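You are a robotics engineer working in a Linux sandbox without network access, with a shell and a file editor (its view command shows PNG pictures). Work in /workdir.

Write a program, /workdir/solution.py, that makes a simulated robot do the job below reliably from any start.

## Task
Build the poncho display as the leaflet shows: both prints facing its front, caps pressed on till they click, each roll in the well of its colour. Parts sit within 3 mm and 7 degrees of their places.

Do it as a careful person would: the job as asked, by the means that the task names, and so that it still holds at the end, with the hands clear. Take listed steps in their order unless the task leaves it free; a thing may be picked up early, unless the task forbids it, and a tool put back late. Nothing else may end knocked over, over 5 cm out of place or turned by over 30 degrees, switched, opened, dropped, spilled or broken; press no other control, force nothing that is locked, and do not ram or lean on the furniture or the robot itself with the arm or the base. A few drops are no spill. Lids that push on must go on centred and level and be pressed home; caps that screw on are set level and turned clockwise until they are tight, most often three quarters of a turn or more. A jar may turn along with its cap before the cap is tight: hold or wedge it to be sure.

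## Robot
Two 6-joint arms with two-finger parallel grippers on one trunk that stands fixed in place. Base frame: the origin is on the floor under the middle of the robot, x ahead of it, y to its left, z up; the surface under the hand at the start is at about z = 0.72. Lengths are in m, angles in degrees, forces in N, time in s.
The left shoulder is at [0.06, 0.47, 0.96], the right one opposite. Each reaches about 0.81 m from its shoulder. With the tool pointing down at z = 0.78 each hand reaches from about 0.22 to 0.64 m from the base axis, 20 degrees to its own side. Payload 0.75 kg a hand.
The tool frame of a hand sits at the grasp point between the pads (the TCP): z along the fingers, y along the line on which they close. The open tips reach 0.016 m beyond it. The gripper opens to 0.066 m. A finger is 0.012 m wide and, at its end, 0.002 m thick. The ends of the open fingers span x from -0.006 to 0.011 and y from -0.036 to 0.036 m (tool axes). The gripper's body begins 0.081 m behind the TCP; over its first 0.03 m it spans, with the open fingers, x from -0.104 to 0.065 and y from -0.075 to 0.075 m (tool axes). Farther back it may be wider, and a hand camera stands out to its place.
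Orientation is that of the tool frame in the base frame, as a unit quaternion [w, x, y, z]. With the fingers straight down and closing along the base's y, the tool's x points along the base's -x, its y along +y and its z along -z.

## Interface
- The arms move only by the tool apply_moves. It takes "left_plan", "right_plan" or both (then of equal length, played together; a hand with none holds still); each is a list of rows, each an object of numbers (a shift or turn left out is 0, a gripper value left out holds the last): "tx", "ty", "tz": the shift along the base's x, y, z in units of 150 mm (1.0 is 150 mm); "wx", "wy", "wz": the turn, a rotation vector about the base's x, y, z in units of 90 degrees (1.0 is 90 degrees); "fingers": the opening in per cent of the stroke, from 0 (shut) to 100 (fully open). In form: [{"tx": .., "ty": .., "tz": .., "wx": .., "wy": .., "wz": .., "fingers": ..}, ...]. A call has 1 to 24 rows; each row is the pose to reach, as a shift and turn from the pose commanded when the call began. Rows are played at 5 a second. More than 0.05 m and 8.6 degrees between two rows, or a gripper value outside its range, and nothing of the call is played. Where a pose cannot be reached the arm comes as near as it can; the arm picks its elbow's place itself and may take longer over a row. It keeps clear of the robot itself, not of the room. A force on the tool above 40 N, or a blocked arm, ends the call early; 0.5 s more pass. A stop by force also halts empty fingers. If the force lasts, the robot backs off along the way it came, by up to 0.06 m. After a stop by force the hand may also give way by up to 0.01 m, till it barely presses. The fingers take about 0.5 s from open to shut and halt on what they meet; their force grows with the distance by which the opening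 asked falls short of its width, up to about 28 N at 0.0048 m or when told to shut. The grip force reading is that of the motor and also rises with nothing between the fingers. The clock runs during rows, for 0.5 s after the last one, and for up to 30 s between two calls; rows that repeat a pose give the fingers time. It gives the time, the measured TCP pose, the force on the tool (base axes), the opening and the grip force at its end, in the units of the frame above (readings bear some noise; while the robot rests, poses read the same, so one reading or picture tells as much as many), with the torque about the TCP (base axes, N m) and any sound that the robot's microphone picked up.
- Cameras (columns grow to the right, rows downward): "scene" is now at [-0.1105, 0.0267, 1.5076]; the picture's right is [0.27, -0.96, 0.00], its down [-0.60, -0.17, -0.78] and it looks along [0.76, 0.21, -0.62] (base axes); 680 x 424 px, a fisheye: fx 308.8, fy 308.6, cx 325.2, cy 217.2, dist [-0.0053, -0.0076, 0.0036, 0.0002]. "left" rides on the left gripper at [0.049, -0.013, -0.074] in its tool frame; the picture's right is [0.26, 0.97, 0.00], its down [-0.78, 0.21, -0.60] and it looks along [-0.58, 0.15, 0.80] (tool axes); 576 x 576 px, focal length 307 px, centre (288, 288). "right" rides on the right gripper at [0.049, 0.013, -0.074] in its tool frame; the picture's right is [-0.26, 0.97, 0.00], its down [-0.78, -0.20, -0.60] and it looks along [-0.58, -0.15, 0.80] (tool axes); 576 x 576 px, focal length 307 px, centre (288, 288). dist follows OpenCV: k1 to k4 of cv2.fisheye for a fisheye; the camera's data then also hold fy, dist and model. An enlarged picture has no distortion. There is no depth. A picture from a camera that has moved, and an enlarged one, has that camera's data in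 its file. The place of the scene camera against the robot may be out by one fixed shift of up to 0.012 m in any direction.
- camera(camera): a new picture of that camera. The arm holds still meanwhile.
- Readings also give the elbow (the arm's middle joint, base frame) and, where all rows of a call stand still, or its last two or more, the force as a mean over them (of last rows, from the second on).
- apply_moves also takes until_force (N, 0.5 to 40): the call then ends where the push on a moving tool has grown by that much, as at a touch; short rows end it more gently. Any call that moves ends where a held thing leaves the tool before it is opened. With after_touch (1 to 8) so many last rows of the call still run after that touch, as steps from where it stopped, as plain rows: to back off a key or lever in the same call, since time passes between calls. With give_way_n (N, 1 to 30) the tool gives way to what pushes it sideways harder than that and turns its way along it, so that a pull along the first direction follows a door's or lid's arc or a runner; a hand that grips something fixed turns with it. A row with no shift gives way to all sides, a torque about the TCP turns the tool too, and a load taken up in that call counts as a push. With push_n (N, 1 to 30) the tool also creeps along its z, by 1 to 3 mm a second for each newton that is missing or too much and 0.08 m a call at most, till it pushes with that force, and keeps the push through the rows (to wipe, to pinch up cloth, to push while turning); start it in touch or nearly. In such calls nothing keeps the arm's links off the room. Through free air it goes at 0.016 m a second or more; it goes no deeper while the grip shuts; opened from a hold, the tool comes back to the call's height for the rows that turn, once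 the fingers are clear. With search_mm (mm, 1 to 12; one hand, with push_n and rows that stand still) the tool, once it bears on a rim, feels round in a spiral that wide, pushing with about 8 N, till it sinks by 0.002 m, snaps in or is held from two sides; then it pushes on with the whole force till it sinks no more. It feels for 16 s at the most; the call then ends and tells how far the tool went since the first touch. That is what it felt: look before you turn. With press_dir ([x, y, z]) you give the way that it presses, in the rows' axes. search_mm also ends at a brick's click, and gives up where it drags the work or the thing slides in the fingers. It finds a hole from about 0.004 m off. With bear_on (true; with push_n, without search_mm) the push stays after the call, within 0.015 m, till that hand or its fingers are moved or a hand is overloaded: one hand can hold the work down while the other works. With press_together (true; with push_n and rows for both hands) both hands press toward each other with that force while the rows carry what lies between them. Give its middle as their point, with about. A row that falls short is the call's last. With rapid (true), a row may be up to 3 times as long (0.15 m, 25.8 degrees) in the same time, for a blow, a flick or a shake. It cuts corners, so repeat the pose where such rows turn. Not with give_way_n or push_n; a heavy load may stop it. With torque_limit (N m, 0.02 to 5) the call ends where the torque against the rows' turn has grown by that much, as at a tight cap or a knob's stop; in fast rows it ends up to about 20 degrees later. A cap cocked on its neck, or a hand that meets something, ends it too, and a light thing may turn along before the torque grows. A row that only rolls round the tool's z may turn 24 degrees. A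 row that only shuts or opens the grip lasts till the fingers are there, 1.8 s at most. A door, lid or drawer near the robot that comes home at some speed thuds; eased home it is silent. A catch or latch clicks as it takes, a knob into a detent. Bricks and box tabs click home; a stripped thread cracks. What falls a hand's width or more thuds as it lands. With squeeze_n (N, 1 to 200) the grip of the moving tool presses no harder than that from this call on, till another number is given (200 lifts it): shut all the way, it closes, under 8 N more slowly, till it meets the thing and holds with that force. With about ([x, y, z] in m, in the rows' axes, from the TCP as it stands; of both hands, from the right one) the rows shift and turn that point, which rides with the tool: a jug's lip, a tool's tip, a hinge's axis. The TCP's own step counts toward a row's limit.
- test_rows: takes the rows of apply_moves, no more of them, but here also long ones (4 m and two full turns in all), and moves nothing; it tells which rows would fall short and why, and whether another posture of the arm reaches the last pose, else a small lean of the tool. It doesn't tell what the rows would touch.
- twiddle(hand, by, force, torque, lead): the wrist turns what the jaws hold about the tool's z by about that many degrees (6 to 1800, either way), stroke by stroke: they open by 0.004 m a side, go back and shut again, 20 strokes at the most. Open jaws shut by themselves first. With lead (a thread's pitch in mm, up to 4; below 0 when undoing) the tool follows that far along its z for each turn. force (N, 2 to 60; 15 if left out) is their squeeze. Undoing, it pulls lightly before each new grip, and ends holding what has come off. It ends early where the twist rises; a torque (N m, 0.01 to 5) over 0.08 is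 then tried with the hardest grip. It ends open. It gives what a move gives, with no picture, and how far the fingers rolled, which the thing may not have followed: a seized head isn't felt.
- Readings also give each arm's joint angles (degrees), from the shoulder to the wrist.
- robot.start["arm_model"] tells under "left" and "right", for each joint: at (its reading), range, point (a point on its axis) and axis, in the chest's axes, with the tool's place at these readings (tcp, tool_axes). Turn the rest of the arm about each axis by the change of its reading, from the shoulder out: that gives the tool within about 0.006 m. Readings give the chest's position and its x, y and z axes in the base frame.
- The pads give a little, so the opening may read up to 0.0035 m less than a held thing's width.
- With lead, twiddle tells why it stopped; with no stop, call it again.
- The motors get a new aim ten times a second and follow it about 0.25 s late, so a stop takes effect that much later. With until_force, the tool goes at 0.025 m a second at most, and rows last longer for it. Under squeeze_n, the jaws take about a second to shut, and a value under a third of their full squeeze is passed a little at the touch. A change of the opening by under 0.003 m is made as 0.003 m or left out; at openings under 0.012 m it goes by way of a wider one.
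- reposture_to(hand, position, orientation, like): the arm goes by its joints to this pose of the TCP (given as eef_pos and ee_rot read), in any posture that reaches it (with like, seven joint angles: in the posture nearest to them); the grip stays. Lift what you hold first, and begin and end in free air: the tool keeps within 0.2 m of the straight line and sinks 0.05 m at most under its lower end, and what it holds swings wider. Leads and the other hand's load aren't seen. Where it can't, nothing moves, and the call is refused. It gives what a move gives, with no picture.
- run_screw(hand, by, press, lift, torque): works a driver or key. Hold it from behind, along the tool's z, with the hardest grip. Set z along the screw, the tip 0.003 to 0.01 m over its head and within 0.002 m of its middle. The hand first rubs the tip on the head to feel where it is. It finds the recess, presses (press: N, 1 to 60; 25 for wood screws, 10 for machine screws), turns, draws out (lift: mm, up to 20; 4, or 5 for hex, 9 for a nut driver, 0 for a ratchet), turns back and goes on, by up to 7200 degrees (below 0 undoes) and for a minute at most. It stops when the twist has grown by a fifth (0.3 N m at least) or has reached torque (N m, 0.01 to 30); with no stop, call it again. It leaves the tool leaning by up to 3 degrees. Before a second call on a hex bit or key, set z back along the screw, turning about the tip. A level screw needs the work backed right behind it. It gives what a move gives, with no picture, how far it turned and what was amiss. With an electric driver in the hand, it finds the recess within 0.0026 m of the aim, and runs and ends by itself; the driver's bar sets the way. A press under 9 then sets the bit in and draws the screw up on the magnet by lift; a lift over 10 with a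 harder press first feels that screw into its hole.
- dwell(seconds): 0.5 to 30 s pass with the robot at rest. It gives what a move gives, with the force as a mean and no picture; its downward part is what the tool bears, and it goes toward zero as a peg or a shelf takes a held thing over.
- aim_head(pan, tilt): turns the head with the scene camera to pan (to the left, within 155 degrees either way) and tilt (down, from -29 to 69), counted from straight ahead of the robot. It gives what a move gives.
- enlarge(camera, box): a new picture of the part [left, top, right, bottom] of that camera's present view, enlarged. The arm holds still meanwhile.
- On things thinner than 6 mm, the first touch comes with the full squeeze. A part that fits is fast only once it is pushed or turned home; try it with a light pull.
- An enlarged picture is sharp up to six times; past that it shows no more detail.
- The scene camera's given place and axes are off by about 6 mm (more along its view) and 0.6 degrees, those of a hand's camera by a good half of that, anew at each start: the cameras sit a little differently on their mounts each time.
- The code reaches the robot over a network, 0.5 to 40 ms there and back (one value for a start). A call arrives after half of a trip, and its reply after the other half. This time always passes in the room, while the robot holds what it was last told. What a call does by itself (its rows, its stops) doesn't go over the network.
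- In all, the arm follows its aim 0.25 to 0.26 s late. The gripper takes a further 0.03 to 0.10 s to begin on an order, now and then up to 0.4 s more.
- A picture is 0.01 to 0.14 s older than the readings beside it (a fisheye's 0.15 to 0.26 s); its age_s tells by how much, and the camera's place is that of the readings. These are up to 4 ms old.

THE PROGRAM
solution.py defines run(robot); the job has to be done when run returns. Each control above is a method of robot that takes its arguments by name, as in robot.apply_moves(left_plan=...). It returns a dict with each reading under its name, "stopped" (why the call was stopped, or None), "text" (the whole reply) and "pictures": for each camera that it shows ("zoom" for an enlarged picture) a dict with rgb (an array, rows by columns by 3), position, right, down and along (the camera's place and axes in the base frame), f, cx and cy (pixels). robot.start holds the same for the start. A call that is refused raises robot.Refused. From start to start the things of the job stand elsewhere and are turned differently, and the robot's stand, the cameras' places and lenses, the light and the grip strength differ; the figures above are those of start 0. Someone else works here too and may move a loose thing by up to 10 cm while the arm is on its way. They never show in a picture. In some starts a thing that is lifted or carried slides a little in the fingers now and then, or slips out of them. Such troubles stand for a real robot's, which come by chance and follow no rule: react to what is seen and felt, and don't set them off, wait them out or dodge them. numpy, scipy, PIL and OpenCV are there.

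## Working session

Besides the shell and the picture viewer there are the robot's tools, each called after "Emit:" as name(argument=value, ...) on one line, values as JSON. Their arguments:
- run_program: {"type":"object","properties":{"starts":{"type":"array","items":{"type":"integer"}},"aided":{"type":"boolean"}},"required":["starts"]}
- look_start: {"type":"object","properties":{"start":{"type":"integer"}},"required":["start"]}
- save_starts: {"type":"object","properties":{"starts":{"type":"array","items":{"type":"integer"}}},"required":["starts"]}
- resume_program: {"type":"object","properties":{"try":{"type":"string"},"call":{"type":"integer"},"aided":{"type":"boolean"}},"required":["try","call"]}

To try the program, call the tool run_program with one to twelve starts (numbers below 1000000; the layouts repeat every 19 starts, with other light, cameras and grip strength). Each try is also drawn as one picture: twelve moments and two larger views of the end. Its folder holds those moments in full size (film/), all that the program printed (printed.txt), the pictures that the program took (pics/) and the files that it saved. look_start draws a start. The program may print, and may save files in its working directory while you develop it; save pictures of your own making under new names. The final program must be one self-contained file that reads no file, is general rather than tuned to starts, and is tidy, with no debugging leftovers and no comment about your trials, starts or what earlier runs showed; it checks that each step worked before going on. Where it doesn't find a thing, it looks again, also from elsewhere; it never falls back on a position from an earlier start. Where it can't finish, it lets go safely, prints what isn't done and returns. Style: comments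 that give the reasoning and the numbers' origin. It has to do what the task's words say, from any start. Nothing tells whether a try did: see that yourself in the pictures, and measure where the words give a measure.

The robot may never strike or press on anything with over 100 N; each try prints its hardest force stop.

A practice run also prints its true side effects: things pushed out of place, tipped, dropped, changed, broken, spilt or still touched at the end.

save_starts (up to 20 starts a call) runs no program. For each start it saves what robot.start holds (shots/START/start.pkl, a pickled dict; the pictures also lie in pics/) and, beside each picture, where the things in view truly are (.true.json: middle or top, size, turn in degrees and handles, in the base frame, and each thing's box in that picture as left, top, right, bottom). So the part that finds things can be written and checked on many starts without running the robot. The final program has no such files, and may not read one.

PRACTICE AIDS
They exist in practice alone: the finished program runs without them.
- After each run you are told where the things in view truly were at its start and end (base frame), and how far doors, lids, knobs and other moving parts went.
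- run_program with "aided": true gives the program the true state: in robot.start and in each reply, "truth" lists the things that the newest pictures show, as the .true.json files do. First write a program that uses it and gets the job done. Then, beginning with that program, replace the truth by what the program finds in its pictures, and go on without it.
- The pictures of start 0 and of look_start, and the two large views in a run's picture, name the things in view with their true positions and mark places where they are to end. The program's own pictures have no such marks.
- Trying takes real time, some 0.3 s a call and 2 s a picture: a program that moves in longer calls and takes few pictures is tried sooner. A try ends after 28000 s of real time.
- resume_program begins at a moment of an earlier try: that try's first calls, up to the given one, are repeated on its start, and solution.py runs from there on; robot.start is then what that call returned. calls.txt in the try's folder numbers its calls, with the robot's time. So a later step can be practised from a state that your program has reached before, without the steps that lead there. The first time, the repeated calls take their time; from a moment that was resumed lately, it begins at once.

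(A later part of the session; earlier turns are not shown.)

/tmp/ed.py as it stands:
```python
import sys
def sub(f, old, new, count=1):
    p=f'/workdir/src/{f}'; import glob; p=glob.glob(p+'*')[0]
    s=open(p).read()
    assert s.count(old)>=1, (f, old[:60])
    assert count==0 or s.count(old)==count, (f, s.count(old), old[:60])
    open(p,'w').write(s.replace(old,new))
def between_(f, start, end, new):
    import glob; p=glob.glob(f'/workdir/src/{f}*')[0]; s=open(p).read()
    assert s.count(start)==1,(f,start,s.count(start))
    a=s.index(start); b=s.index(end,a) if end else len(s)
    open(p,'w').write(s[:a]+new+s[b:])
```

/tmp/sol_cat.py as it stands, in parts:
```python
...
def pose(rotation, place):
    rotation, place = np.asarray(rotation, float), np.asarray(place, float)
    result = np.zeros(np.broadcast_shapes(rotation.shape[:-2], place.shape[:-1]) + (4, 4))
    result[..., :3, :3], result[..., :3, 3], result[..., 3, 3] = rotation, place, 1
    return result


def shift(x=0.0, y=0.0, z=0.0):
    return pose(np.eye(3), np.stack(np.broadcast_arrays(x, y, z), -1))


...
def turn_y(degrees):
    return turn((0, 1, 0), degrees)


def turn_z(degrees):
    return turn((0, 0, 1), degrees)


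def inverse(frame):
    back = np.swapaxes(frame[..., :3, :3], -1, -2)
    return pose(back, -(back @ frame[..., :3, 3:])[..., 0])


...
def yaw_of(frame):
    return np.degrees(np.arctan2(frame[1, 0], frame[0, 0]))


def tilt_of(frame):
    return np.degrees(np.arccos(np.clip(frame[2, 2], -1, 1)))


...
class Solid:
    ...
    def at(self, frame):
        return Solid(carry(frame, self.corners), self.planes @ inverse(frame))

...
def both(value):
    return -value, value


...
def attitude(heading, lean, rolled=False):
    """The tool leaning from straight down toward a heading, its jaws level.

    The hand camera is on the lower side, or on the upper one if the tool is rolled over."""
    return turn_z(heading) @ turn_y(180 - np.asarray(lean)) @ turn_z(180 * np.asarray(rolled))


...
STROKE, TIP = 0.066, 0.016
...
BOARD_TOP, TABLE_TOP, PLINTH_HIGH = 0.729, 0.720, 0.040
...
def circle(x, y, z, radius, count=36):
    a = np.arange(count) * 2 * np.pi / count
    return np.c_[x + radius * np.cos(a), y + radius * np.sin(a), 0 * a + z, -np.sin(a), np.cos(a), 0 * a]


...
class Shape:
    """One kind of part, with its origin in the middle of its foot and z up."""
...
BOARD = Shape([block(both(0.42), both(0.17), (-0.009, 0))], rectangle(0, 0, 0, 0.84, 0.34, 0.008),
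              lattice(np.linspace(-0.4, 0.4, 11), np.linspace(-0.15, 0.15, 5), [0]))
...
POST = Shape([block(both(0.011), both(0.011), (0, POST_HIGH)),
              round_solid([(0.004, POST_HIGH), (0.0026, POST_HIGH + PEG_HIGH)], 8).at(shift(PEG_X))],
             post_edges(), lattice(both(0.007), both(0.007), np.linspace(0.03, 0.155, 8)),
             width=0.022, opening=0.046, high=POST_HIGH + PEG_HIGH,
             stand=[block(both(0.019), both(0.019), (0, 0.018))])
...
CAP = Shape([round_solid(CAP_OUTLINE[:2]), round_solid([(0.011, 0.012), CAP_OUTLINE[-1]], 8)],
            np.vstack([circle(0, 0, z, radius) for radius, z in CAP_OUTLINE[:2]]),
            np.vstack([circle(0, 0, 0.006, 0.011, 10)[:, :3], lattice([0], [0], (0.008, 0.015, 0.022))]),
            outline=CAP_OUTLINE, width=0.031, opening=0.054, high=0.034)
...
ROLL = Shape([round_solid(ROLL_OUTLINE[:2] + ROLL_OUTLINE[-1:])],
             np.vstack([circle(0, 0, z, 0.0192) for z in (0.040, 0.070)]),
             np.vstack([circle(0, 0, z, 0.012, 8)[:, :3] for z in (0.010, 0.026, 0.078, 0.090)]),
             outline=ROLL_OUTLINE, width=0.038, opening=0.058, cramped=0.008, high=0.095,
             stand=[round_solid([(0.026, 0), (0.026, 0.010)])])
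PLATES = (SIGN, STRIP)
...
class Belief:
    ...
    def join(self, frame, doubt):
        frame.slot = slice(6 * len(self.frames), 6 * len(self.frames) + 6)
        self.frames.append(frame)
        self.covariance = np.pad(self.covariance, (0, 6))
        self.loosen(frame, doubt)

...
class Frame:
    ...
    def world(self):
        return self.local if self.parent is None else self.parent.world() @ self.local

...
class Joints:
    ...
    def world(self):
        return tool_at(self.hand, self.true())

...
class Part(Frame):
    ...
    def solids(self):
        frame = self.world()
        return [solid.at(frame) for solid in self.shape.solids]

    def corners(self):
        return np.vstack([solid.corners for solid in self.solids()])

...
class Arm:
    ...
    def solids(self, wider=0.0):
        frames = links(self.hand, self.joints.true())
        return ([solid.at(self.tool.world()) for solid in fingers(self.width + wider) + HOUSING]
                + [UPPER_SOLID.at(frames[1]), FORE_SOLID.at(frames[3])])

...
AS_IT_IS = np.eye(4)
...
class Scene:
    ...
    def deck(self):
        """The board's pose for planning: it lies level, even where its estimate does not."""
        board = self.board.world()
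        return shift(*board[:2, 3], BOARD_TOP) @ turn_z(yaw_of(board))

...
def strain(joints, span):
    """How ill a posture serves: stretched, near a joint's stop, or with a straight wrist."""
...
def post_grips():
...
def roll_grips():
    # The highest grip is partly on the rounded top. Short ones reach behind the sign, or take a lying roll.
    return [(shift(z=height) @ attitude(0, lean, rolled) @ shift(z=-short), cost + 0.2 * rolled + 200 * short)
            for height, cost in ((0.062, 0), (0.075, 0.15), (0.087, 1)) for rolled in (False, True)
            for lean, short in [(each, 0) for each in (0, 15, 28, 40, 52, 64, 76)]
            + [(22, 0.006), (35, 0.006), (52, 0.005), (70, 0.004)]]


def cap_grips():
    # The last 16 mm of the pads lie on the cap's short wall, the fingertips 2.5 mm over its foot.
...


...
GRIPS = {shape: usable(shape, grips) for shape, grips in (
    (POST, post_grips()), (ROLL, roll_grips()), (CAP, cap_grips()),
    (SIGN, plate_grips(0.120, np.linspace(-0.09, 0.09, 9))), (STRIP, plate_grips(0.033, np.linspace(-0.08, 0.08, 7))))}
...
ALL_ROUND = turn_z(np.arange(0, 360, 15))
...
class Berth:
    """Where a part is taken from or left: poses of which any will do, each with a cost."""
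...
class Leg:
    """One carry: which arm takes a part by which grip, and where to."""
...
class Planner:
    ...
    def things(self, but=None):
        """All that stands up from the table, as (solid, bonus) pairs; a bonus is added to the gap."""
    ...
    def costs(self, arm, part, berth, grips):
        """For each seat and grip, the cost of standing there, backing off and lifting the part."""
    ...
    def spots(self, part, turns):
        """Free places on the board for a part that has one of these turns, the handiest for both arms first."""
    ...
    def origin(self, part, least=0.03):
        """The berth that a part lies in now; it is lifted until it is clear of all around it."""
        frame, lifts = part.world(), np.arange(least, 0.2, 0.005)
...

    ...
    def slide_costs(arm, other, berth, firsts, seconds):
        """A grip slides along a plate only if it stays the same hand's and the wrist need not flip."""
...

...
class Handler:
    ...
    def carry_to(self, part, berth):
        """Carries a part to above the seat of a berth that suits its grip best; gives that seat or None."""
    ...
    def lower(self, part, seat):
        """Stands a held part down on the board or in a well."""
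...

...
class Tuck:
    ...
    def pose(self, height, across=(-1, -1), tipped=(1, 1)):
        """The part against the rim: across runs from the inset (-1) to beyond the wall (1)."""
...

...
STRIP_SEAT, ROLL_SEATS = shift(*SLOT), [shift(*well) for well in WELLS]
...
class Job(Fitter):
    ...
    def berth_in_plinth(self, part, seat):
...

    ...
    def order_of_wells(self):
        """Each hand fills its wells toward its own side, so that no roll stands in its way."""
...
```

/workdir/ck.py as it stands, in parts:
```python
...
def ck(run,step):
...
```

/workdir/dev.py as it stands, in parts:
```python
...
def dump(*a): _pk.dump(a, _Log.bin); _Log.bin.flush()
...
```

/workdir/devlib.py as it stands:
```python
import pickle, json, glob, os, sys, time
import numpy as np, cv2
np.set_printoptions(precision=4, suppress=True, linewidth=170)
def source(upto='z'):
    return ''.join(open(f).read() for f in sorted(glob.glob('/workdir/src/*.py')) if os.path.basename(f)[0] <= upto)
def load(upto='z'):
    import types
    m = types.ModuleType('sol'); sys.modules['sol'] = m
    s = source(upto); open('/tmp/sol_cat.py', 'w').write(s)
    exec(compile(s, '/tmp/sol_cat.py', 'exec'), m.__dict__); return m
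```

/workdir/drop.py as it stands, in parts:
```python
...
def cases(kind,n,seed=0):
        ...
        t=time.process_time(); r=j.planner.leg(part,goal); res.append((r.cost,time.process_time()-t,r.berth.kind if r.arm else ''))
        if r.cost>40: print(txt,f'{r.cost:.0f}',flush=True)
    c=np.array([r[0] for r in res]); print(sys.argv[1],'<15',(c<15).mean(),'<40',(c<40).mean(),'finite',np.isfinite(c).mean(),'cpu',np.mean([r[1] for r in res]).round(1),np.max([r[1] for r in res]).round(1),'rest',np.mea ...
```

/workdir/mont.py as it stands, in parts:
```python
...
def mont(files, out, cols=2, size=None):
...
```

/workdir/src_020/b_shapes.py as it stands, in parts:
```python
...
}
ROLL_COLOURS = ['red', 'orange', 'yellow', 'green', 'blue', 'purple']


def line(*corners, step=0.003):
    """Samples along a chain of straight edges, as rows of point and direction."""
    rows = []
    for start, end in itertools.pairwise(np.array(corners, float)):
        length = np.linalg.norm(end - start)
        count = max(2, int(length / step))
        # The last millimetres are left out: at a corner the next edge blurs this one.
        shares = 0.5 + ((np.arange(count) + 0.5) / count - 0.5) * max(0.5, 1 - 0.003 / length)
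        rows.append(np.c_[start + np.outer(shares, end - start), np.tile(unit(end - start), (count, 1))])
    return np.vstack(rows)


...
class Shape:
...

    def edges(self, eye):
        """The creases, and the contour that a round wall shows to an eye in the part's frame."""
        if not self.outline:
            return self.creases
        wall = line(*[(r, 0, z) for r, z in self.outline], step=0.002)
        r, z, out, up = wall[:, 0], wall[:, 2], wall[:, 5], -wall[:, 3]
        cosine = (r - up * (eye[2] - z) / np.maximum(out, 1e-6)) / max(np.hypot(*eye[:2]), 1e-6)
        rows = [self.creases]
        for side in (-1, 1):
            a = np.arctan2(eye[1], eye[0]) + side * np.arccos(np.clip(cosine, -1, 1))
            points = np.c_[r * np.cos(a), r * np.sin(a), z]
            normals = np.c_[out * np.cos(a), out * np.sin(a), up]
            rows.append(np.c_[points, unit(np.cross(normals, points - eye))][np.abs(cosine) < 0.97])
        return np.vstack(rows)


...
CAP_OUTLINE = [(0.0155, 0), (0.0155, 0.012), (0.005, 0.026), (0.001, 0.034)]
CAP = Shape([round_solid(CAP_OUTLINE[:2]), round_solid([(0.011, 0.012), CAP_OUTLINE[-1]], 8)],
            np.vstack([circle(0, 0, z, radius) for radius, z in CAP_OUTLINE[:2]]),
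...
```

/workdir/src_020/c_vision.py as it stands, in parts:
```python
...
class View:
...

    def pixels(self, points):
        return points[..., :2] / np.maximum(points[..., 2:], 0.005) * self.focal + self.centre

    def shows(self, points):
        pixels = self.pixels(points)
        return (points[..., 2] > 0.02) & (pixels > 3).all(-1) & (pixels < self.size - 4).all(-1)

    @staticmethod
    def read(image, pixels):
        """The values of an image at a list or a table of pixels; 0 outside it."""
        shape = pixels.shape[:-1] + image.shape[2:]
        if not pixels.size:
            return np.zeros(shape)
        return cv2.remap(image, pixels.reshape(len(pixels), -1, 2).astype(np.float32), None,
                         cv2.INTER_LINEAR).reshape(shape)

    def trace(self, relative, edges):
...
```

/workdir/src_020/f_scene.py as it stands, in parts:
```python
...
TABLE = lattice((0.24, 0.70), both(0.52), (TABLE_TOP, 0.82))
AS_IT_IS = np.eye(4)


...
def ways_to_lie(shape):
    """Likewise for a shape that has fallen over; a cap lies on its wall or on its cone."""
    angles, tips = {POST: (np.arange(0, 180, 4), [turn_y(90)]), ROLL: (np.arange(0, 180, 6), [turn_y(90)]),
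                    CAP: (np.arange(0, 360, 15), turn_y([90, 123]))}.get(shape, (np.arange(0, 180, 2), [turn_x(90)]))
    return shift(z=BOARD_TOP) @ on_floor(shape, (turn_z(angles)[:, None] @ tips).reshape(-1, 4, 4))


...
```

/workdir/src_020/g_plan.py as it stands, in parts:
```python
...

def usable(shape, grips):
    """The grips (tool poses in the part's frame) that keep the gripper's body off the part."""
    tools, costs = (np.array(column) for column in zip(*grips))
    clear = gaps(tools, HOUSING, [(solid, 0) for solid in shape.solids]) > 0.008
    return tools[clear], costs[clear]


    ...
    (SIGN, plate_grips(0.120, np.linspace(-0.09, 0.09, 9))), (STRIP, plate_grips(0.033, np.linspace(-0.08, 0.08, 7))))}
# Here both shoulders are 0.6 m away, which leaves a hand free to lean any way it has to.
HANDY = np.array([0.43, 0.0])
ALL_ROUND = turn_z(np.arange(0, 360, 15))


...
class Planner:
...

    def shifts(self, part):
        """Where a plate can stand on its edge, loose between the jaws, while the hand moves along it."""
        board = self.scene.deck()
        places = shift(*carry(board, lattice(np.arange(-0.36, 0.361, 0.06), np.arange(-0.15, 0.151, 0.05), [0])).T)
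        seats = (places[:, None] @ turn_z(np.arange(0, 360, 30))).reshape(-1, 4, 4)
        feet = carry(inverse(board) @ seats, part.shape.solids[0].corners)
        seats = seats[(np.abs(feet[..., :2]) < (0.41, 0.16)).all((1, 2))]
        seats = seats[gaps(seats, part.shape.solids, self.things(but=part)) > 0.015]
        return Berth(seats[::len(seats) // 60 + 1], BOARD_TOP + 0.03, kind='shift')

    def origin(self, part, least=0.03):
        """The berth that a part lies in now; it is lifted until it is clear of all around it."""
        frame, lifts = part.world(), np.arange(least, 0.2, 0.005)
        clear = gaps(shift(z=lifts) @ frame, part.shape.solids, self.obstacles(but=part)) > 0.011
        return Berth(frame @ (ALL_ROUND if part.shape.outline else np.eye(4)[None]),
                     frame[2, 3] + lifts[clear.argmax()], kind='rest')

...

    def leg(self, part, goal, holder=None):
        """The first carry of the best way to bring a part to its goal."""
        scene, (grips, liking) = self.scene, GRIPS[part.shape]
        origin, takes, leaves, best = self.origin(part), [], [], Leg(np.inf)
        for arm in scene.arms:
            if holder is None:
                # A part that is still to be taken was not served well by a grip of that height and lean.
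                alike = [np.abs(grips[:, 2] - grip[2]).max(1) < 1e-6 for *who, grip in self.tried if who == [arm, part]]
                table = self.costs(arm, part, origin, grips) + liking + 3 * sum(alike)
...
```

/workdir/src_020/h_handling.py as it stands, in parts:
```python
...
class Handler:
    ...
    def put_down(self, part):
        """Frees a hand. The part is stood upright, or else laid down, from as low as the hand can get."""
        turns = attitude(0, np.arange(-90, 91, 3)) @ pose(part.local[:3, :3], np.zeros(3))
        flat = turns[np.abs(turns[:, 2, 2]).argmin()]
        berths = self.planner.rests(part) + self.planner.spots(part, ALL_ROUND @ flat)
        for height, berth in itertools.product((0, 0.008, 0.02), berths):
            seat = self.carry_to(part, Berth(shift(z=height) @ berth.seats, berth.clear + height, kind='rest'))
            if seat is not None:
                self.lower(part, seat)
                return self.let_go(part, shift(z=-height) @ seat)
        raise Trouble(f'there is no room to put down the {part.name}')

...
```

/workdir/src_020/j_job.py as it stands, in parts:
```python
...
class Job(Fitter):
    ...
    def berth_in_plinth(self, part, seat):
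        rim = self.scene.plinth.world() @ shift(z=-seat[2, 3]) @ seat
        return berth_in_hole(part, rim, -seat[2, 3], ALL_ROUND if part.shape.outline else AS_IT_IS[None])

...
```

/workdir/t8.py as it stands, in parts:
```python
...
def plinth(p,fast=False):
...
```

```bash
cd /workdir && tail -1 /tmp/d1.txt; python3 - <<'E'
import sys; sys.path.insert(0,'/tmp')
from ed import *
sub('g','''def usable(shape, grips):''','''def crossways(shape, heights, leans, headings=(0,)):
    # Across a lying part, anywhere along it, with the fingertips 3 mm over the floor. Where something
    # is close by on one side, the jaws stand off to the other. They hold less well than the usual grips.
    reaches = (shape.width / 2 - 0.003 - 0.0085 * np.abs(np.cos(np.radians(leans)))) / np.sin(np.radians(leans))
    return [(shift(z=height) @ attitude(heading, lean, rolled) @ shift(-0.0025, aside, min(reach, 0.011) - TIP),
             6 + 400 * abs(aside) + 40 * abs(height - np.mean(heights)))
            for height in heights for heading in headings for lean, reach in zip(leans, reaches)
            for rolled in (False, True) for aside in (0, *both(0.006))]


def usable(shape, grips):''')
sub('g','''# Here both shoulders are''','''FALLEN_GRIPS = {shape: usable(shape, grips) for shape, grips in (
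    (POST, post_grips() + crossways(POST, np.linspace(0.02, 0.14, 7), (62, 90, 118), (0, 90, 180, 270))),
    (ROLL, roll_grips() + crossways(ROLL, np.linspace(0.012, 0.08, 5), (55, 90, 125))),
    (CAP, cap_grips() + crossways(CAP, [0.007], (60, 75, 90, 120))))}
# Here both shoulders are''')
sub('g','''ALL_ROUND = turn_z(np.arange(0, 360, 15))
''','')
sub('b','''def line(*corners''','''AS_IT_IS, ALL_ROUND = np.eye(4), turn_z(np.arange(0, 360, 15))


def line(*corners''')
sub('b',"""'purple']


AS_IT_IS""","""'purple']
AS_IT_IS""")
sub('f','AS_IT_IS = np.eye(4)\n','')
sub('b','''    def edges(self, eye):''','''    @property
    def spins(self):
        """The turns about its axis that make no difference."""
        return ALL_ROUND if self.outline else AS_IT_IS[None]

    def edges(self, eye):''')
sub('b',"CAP = Shape(","ON_CONE = 123       # the tilt in degrees of a cap that lies on its cone\nCAP = Shape(")
sub('f',"turn_y([90, 123])","turn_y([90, ON_CONE])")
sub('j',"ALL_ROUND if part.shape.outline else AS_IT_IS[None])","part.shape.spins)")
sub('g',"""Berth(frame @ (ALL_ROUND if part.shape.outline else np.eye(4)[None]),
                     frame[2, 3] + lifts[clear.argmax()], kind='rest')""","""Berth(frame @ part.shape.spins, frame[2, 3] + lifts[clear.argmax()], kind='rest')""")
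sub('g','''    def shifts(self, part):''','''    def beds(self, part):
        """Where a post, a roll or a cap can lie, any way round."""
        tips = turn_y(ON_CONE if part.shape is CAP else 90) @ turn_z(np.arange(0, 360, 90 if part.shape is POST else 360))
        return self.spots(part, (turn_z(90) @ ALL_ROUND[:, None] @ tips).reshape(-1, 4, 4))

    def shifts(self, part):''')
between_('g','    def leg(self, part, goal, holder=None):','    @staticmethod\n    def slide_costs','''    def takes(self, part, holder):
        """For each arm that can take a part: the grips, their costs, and each as spun round a round part."""
        if holder:
            grip = inverse(part.local)[None]
            return [(holder, grip, np.zeros(1), grip)]
        fallen = tilt_of(part.world()) > 45 and part.shape in FALLEN_GRIPS
        (grips, liking), origin, takes = (FALLEN_GRIPS if fallen else GRIPS)[part.shape], self.origin(part), []
        for arm in self.scene.arms:
            # A part that is still to be taken was not served well by a grip of that height and lean.
            alike = [np.abs(grips[:, 2] - grip[2]).max(1) < 1e-6 for *who, grip in self.tried if who == [arm, part]]
            table = self.costs(arm, part, origin, grips) + liking + 3 * sum(alike)
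            good = np.isfinite(table.min(0))
            if good.any():
                takes.append((arm, grips[good], table.min(0)[good], (part.shape.spins[table.argmin(0)] @ grips)[good]))
        return takes

    def leg(self, part, goal, holder=None):
        """The first carry of the best way to bring a part to its goal."""
        takes, best = self.takes(part, holder), Leg(np.inf)
        for arm, firsts, cost, spun in takes:
            cost = cost + self.costs(arm, part, goal, firsts).min(0)
            if cost.min() < best.cost:
                best = Leg(cost.min(), arm, spun[cost.argmin()], goal, arm)
        if part.shape in PLATES:
            return self.by_way_of([self.shifts(part)], part, takes, goal, best)
        rests = self.rests(part)
        best = self.by_way_of(rests, part, takes, goal, best)
        # A part that has fallen in an awkward place is first laid in a better one.
        for aim in [goal, *rests[:1]]:
            if best.cost > 25 and takes and tilt_of(part.world()) > 45:
                best = self.by_way_of(self.beds(part), part, takes, aim, best)
        return best

    def by_way_of(self, berths, part, takes, goal, best):
        """The best first carry, where a part may also get a second grip in one of some berths."""
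        # A second grip takes time and is a risk of its own: it has to save this much strain.
        extra, leaves = 4.0, []
        grips, liking = (FALLEN_GRIPS if berths and tilt_of(berths[0].seats[0]) > 45 else GRIPS)[part.shape]
        for arm in self.scene.arms:
            cost = self.costs(arm, part, goal, grips).min(0) + liking
            if extra + cost.min() < best.cost:
                leaves.append((arm, grips[np.isfinite(cost)], cost[np.isfinite(cost)]))
        for berth in berths if leaves and takes else []:
            onward = [(other, seconds, self.costs(other, part, berth, seconds) + cost) for other, seconds, cost in leaves]
            for arm, firsts, cost, spun in takes:
                there = self.costs(arm, part, berth, firsts) + cost
                for other, seconds, table in onward:
                    if berth.kind == 'shift':
                        total = there[:, :, None] + table[:, None] + self.slide_costs(arm, other, berth, firsts, seconds)
                        seat, first, second = np.unravel_index(total.argmin(), total.shape)
                        total = total[seat, first, second]
                    else:
                        # A round part that stands can be left from one side and taken from any other.
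                        any_side = part.shape.outline and tilt_of(berth.seats[0]) < 45
                        total = there.min(1) + (table.min() if any_side else table.min(1))
                        seat = total.argmin()
                        total, first, second = total[seat], there[seat].argmin(), table[seat].argmin()
                    if total + extra < best.cost:
                        stop = Berth(berth.seats[seat] @ part.shape.spins, berth.clear, kind=berth.kind)
                        best = Leg(total + extra, arm, spun[first], stop, other, seconds[second])
        return best

''')
sub('g',"""        return Berth(seats[::len(seats) // 60 + 1], BOARD_TOP + 0.03, kind='shift')""","""        return [Berth(seats[::len(seats) // 60 + 1], BOARD_TOP + 0.03, kind='shift')] if len(seats) else []""")
sub('g',"self.by_way_of([self.shifts(part)], part","self.by_way_of(self.shifts(part), part")
between_('h',"        turns = attitude(0, np.arange(-90, 91, 3)) @ pose(part.local","            if seat is not None:\n                self.lower(part, seat)\n                return","""        berths = self.planner.rests(part) + ([] if part.shape in PLATES else self.planner.beds(part))
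        for height, berth in itertools.product((0, 0.008, 0.02), berths):
            seats = (shift(z=height) @ berth.seats[:, None] @ part.shape.spins).reshape(-1, 4, 4)
            seat = self.carry_to(part, Berth(seats, berth.clear + height, kind='rest'))
""")
E
sed -i 's/if r.cost>40: print/if r.cost>40 and len(sys.argv)<5: print/' drop.py
(python3 drop.py roll 50 > /tmp/d1.txt 2>&1 &); python3 drop.py post 40; python3 drop.py cap 40; sleep 45; cat /tmp/d1.txt
```

```text
019_start55 s15 touch [0.297, 0.186, 0.748] ax -6 tilt 90 inf
020_start80 s6 free [0.7, -0.429, 0.74] ax 120 tilt 90 inf
020_start88 s5 free [0.647, -0.123, 0.74] ax 140 tilt 90 inf
019_start88 s6 free [0.327, -0.382, 0.74] ax 32 tilt 90 inf
019_start94 s5 free [0.614, -0.014, 0.74] ax -80 tilt 90 inf
020_start94 s6 free [0.634, -0.313, 0.74] ax 164 tilt 90 inf
020_start88 s5 free [0.617, -0.145, 0.74] ax -140 tilt 90 inf
019_start55 s5 free [0.235, -0.343, 0.74] ax 32 tilt 90 inf
019_start61 s6 free [0.668, -0.292, 0.74] ax 180 tilt 90 inf
post <15 0.55 <40 0.8 finite 0.8 cpu 1.4 4.6 rest 0.575
020_start46 s9 free [0.465, -0.271, 0.744] ax 75 tilt 90 inf
019_start94 s9 free [0.389, -0.369, 0.749] ax 150 tilt 123 inf
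019_start90 s8 free [0.434, 0.034, 0.749] ax 75 tilt 123 inf
019_start92 s8 free [0.418, -0.244, 0.744] ax 30 tilt 90 inf
020_start46 s8 free [0.439, -0.252, 0.744] ax -165 tilt 90 inf
019_start77 s9 free [0.428, -0.217, 0.749] ax 15 tilt 123 inf
020_start71 s9 free [0.442, -0.129, 0.744] ax -60 tilt 90 inf
020_start71 s8 free [0.434, 0.008, 0.749] ax 105 tilt 123 inf
cap <15 0.675 <40 0.8 finite 0.8 cpu 0.5 1.8 rest 0.1
020_start80 s15 on [0.473, 0.002, 0.788] ax 72 tilt 90 inf
019_start61 s15 on [0.493, 0.155, 0.788] ax -78 tilt 90 inf
019_start76 s12 touch [0.28, 0.208, 0.748] ax -18 tilt 90 48
020_start88 s13 on [0.449, -0.032, 0.788] ax 90 tilt 90 inf
019_start94 s16 touch [0.683, 0.119, 0.748] ax -102 tilt 90 inf
020_start46 s16 free [0.61, 0.065, 0.748] ax 90 tilt 90 inf
020_start102 s13 on [0.407, 0.154, 0.788] ax -72 tilt 90 inf
019_start90 s15 on [0.503, -0.053, 0.788] ax -18 tilt 90 inf
020_start46 s12 touch [0.533, 0.221, 0.748] ax -162 tilt 90 inf
019_start76 s13 free [0.664, 0.231, 0.748] ax 156 tilt 90 inf
019_start92 s13 free [0.425, 0.214, 0.748] ax -18 tilt 90 inf
019_start77 s17 free [0.329, 0.241, 0.748] ax 162 tilt 90 inf
019_start88 s12 on [0.418, 0.108, 0.788] ax -78 tilt 90 inf
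019_start77 s15 on [0.318, 0.162, 0.788] ax 0 tilt 90 inf
019_start88 s16 touch [0.558, 0.16, 0.748] ax 54 tilt 90 inf
019_start55 s13 on [0.461, -0.153, 0.788] ax 132 tilt 90 inf
019_start77 s15 touch [0.524, 0.22, 0.748] ax -174 tilt 90 inf
```

```bash
cd /workdir; pgrep -af drop.py; cat /tmp/d1.txt | tr -d '\0' | tail -20; grep -n "def by_way_of\|def beds\|def crossways\|def takes" src/*.py
```

```text
019_start88 s12 on [0.418, 0.108, 0.788] ax -78 tilt 90 86
019_start55 s13 on [0.461, -0.153, 0.788] ax 132 tilt 90 86
019_start77 s15 touch [0.524, 0.22, 0.748] ax -174 tilt 90 inf
019_start76 s13 free [0.638, 0.095, 0.748] ax -168 tilt 90 inf
roll <15 0.32 <40 0.68 finite 0.76 cpu 1.9 4.5 rest 0.46
020_start102 s13 on [0.407, 0.154, 0.788] ax -72 tilt 90 inf
019_start90 s15 on [0.503, -0.053, 0.788] ax -18 tilt 90 inf
020_start46 s12 touch [0.533, 0.221, 0.748] ax -162 tilt 90 inf
019_start76 s13 free [0.664, 0.231, 0.748] ax 156 tilt 90 inf
019_start92 s13 free [0.425, 0.214, 0.748] ax -18 tilt 90 inf
019_start77 s17 free [0.329, 0.241, 0.748] ax 162 tilt 90 inf
019_start88 s12 on [0.418, 0.108, 0.788] ax -78 tilt 90 inf
019_start77 s15 on [0.318, 0.162, 0.788] ax 0 tilt 90 inf
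019_start88 s16 touch [0.558, 0.16, 0.748] ax 54 tilt 90 inf
019_start55 s13 on [0.461, -0.153, 0.788] ax 132 tilt 90 inf
019_start77 s15 touch [0.524, 0.22, 0.748] ax -174 tilt 90 inf
020_start102 s15 on [0.313, 0.152, 0.788] ax 0 tilt 90 inf
019_start88 s16 on [0.392, 0.183, 0.788] ax -78 tilt 90 inf
019_start76 s13 free [0.638, 0.095, 0.748] ax -168 tilt 90 inf
roll <15 0.3 <40 0.34 finite 0.36 cpu 1.2 3.4 rest 0.08
src/g_plan.py:92:def crossways(shape, heights, leans, headings=(0,)):
src/g_plan.py:266:    def beds(self, part):
src/g_plan.py:344:    def takes(self, part, holder):
src/g_plan.py:377:    def by_way_of(self, berths, part, takes, goal, best):
```

```bash
cd /workdir && cat > /tmp/df.py <<'E'
import sys; sys.path.insert(0,'/workdir')
from drop import *
from mont import mont
out=[]
for kind,n in zip(sys.argv[2::2],sys.argv[3::2]):
  for j,part,goal,txt in cases(kind,int(n)):
    tk=j.planner.takes(part,None); best=min([t[2].min() for t in tk],default=np.inf)
    if best<25 and (kind=='roll' or j.planner.leg(part,goal).cost<40): continue
    im=np.full((300,300,3),255,np.uint8); c=part.corners().mean(0)
    def px(P): return np.c_[150-(P[:,1]-c[1])*900,150-(P[:,0]-c[0])*900]
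    for s,col in [(BOARD.solids[0].at(j.scene.deck()),(200,200,200))]+[(s,(0,0,int(min(255,(s.corners[:,2].max()-.729)*1600)))) for s,_ in j.planner.things(but=part)]+[(s,(0,160,0)) for s in part.solids()]:
        cv2.polylines(im,[cv2.convexHull(px(s.corners).astype(np.int32))],True,col,1,cv2.LINE_AA)
    cv2.circle(im,tuple(px(part.world()[None,:3,3])[0].astype(int).tolist()),3,(0,160,0),-1)
    cv2.putText(im,f'{kind} {txt.split()[2]} {c[:2].round(2)} take {best:.0f}',(3,14),0,.45,(200,0,0),1); out.append(im)
pickle.dump(out,open(sys.argv[1],'wb'))
E
(python3 /tmp/df.py /tmp/o1.pkl roll 50 &  python3 /tmp/df.py /tmp/o2.pkl post 40 cap 40; wait); python3 -c "
import pickle; from mont import mont
o=pickle.load(open('/tmp/o1.pkl','rb'))+pickle.load(open('/tmp/o2.pkl','rb')); print(len(o)); mont(o[:36],'/workdir/pics/m.png',6)"
```

```text
32
```

View /workdir/pics/m.png

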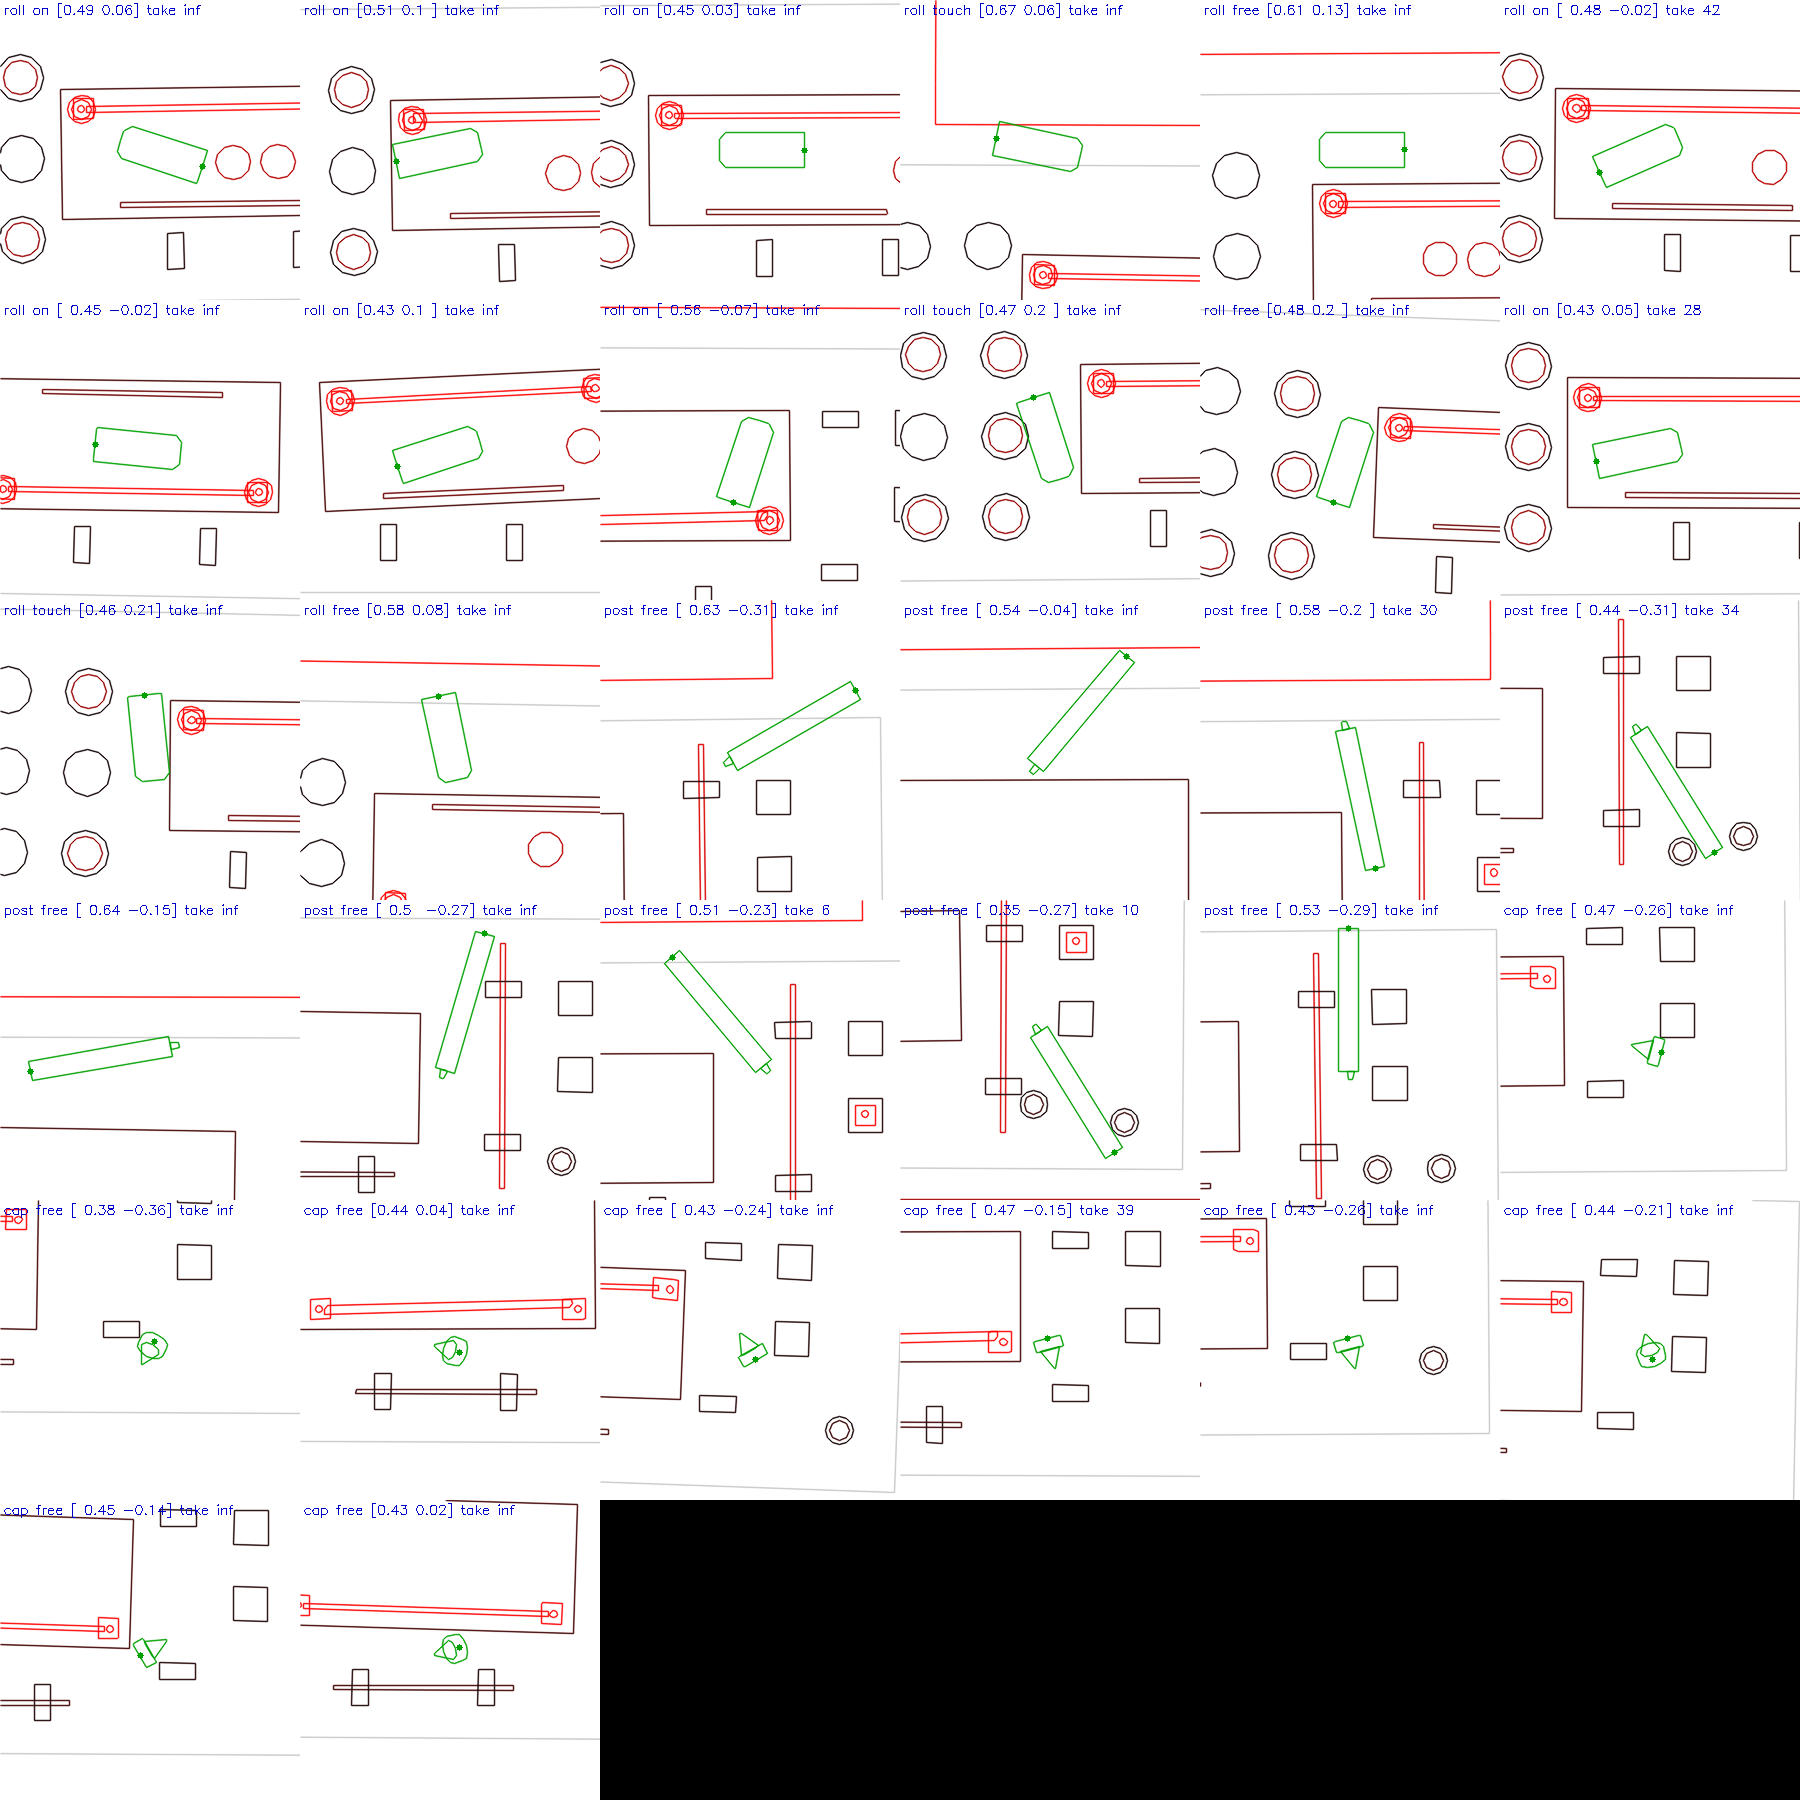

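```bash
cd /workdir && cat > /tmp/sl2.py <<'E'
import re,glob,sys,numpy as np
for d in sorted(sum([glob.glob(f'/workdir/runs/{r}_start*') for r in sys.argv[1:]],[])):
    last=None; out=[]; n=0; lastmove=''
    for l in open(d+'/dev.txt'):
        m=re.search(r'\[ *(\d+) .*LEG (.*) cost \S+ (\w+) \w+ \[x(\S+) z(\S+) lean(\S+) ',l)
        if m: leg=(m[2],float(m[4]),float(m[5]),float(m[6]))
        if re.search(r'GRIP \w+ 0 -> ([1-9])',l) : last=leg; n+=1; k=0
        m=re.search(r'\[ *(\d+) .*CONFIRM (.*) (-?\d+) grip \[x(\S+) z(\S+) lean(\S+) ',l)
        if m and last:
            now=(m[2],float(m[4]),float(m[5]),float(m[6])); k+=1
            dz=now[2]-last[2]
            if now[0]==last[0] and abs(dz)>5: out.append(f'{m[1]}:#{n}/{k} {now[0]} z{last[2]:.0f} l{last[3]:.0f} dz{dz:+.0f} dx{now[1]-last[1]:+.0f} dl{now[3]-last[3]:+.0f}')
            last=now
        if 'left the tool' in l and 'text:' in l and 'row 1 ' not in l: out.append(l[1:4]+f':#{n} OUT {last}')
    print(d[-12:],n,' | '.join(out))
E
python3 /tmp/sl2.py 020 019 018
```

```text
/018_start55 15 319:#8/1 strip z38 l54 dz-6 dx+2 dl-10
/018_start57 18 
/018_start59 16 
/018_start60 17 291:#7 OUT ('cap', -2.0, 20.0, 10.0)
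/018_start61 14 
/018_start63 15 
/018_start64 14 
/018_start65 15 
/018_start68 17 280:#6 OUT ('cap', -1.0, 20.0, 10.0)
/018_start71 19 147:#1/2 post z129 l59 dz+7 dx+0 dl-1
/018_start74 17 
/018_start75 15 
/019_start55 16 
/019_start61 15 
/019_start71 9 207:#3/6 post z98 l48 dz-18 dx-1 dl+13
/019_start76 17 
/019_start77 14 
/019_start79 17 179:#3/2 sign z121 l0 dz+6 dx-3 dl+4
/019_start80 5 151:#2/1 post z90 l25 dz+9 dx+0 dl-9 | 160:#2/5 post z101 l26 dz-10 dx-0 dl-8 | 274:#5/1 post z110 l60 dz-18 dx-0 dl+66
/019_start87 16 
/019_start88 17 174:#3/1 post z70 l60 dz+20 dx+0 dl-10 | 205:#3/8 post z87 l57 dz+9 dx+0 dl+46 | 216:#5/1 post z70 l60 dz+14 dx+0 dl+50
/019_start90 8 198:#4/1 sign z120 l0 dz+8 dx-1 dl+5
/019_start92 14 
/019_start94 15 175:#2/1 post z90 l49 dz+20 dx+0 dl-10
020_start102 14 430:#12 OUT ('yellow roll', 0.0, 75.0, 15.0)
020_start103 15 
020_start107 14 
020_start109 21 385:#10/4 strip z32 l43 dz-10 dx+27 dl+0 | 408:#11/4 strip z34 l43 dz-13 dx+25 dl+0 | 412:#11/5 strip z21 l43 dz+14 dx-26 dl-1 | 527:#13/2 orange roll z72 l27 dz+7 dx+0 dl+1 | 655:#19 OUT ('blue roll', -0.0, 75.0, 76.0)
020_start113 15 
/020_start46 16 179:#3/3 post z88 l25 dz+13 dx+0 dl-2 | 445:#12/2 green roll z75 l39 dz+23 dx-2 dl+0 | 453:#13/1 green roll z75 l40 dz+23 dx-2 dl-1
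/020_start71 18 134:#1/1 post z130 l60 dz+19 dx-4 dl-3 | 379:#10/3 strip z28 l45 dz-7 dx+0 dl+1 | 388:#10/5 strip z17 l46 dz+16 dx+19 dl+1
/020_start80 15 
/020_start88 15 285:#7/2 cap z20 l10 dz+7 dx-2 dl-2 | 315:#8/1 strip z33 l0 dz+7 dx+1 dl+7 | 392:#11 OUT ('green roll', -3.0, 80.0, 35.0)
/020_start90 20 
/020_start94 15 
/020_start99 15 
```

```bash
cd /workdir && cat > /tmp/rh.py <<'E'
import sys; sys.path.insert(0,'/workdir')
from ck import *
H=(0.05,0.056,0.062,0.068,0.075,0.087)
def grips(h): return usable(ROLL,[(shift(z=h) @ attitude(0, lean, rolled) @ shift(z=-short), 0.2 * rolled + 200 * short) for rolled in (False, True)
            for lean, short in [(each, 0) for each in (0, 8,15, 22, 28, 34, 40, 46,52, 58, 64, 70, 76)] + [(22, 0.006), (35, 0.006), (52, 0.005), (70, 0.004)]])
G={h:grips(h) for h in H}
for run in sys.argv[1:]:
    row=[]
    for step in range(12,18):
        try: j=ck(run,step)
        except Exception: continue
        todo=[w for w in j.order_of_wells() if j.rolls[w] not in j.seats]
        part=j.rolls[todo[0]]; goal=j.berth_in_plinth(part,ROLL_SEATS[todo[0]]); o=j.planner.origin(part); r=[]
        for h in H:
            g,l=G[h]; r.append(min((j.planner.costs(a,part,o,g).min(0)+j.planner.costs(a,part,goal,g).min(0)+l).min() for a in j.scene.arms))
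        row.append(part.name[:3]+' '+' '.join('-' if np.isinf(x) else f'{x:.0f}' for x in r))
    print(run[4:],round(yaw_of(j.scene.plinth.world())),' | '.join(row),flush=True)
E
python3 /tmp/rh.py 020_start80 020_start88 020_start94 020_start71 020_start102 > /tmp/a.txt & python3 /tmp/rh.py 019_start55 019_start76 019_start77 019_start79 019_start87 019_start92; wait; cat /tmp/a.txt
```

```text
start55 91 yel - 26 13 9 7 5 | ora - - - - 19 10 | red - - - - - 21 | gre 4 3 2 2 2 1 | blu 5 4 3 2 2 2 | pur 1 0 0 0 0 0
start76 89 yel - - - 45 21 9 | ora - - - - 42 29 | red - - - - - - | gre 6 5 4 3 3 3 | blu 5 4 3 2 2 2 | pur 1 1 1 0 0 1
start77 -91 pur 1 1 1 1 0 0 | blu 4 3 2 1 1 1 | gre 3 2 2 2 2 1 | yel 3 2 2 2 2 1 | ora 4 4 3 2 2 2 | red 0 0 0 0 0 0
start79 87 ora - - - - - - | red - - - - - - | yel 32 32 23 22 11 9 | gre 9 8 7 6 6 7 | blu 7 6 5 4 3 4 | pur 1 1 1 1 1 1
start87 88 yel - - - 53 30 11 | ora - - - - - - | red - - - - - - | gre 9 8 7 6 6 5 | blu 7 5 4 3 3 3 | pur 1 1 1 1 1 0
start92 -92 pur 2 2 2 1 1 1 | blu 4 3 2 1 1 1 | gre 4 2 2 1 1 1 | yel 3 1 2 2 1 1 | ora 4 3 3 2 2 2 | red 1 1 0 0 0 0
start80 -89 pur 8 7 6 5 4 4 | blu 5 5 3 3 3 3 | gre 4 3 2 1 1 1 | yel 3 2 2 2 2 1 | ora 4 3 3 3 3 3 | red 1 0 0 0 0 0
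start88 -90 pur 4 4 4 3 3 3 | blu 5 4 2 2 1 1 | gre 4 3 2 1 1 1 | yel 3 2 2 2 2 1 | ora 4 3 2 3 3 2 | red 1 0 0 0 0 0
start94 -91 blu 14 11 8 7 5 5 | pur - - - - - - | gre 6 5 4 3 3 3 | yel 4 3 2 1 1 1 | ora 4 3 3 2 2 2 | red 1 0 0 0 0 0
start71 90 ora - - - - - - | red - - - - - - | yel 27 24 21 19 16 11 | gre 19 19 17 16 10 7 | blu 9 7 5 4 3 5 | pur 1 1 1 1 1 1
start102 -87 pur 0 0 0 0 0 0 | blu 3 2 2 2 2 1 | gre 3 2 1 2 1 1 | yel 4 2 2 2 1 1 | yel - - - - - - | yel - - - - - -
```

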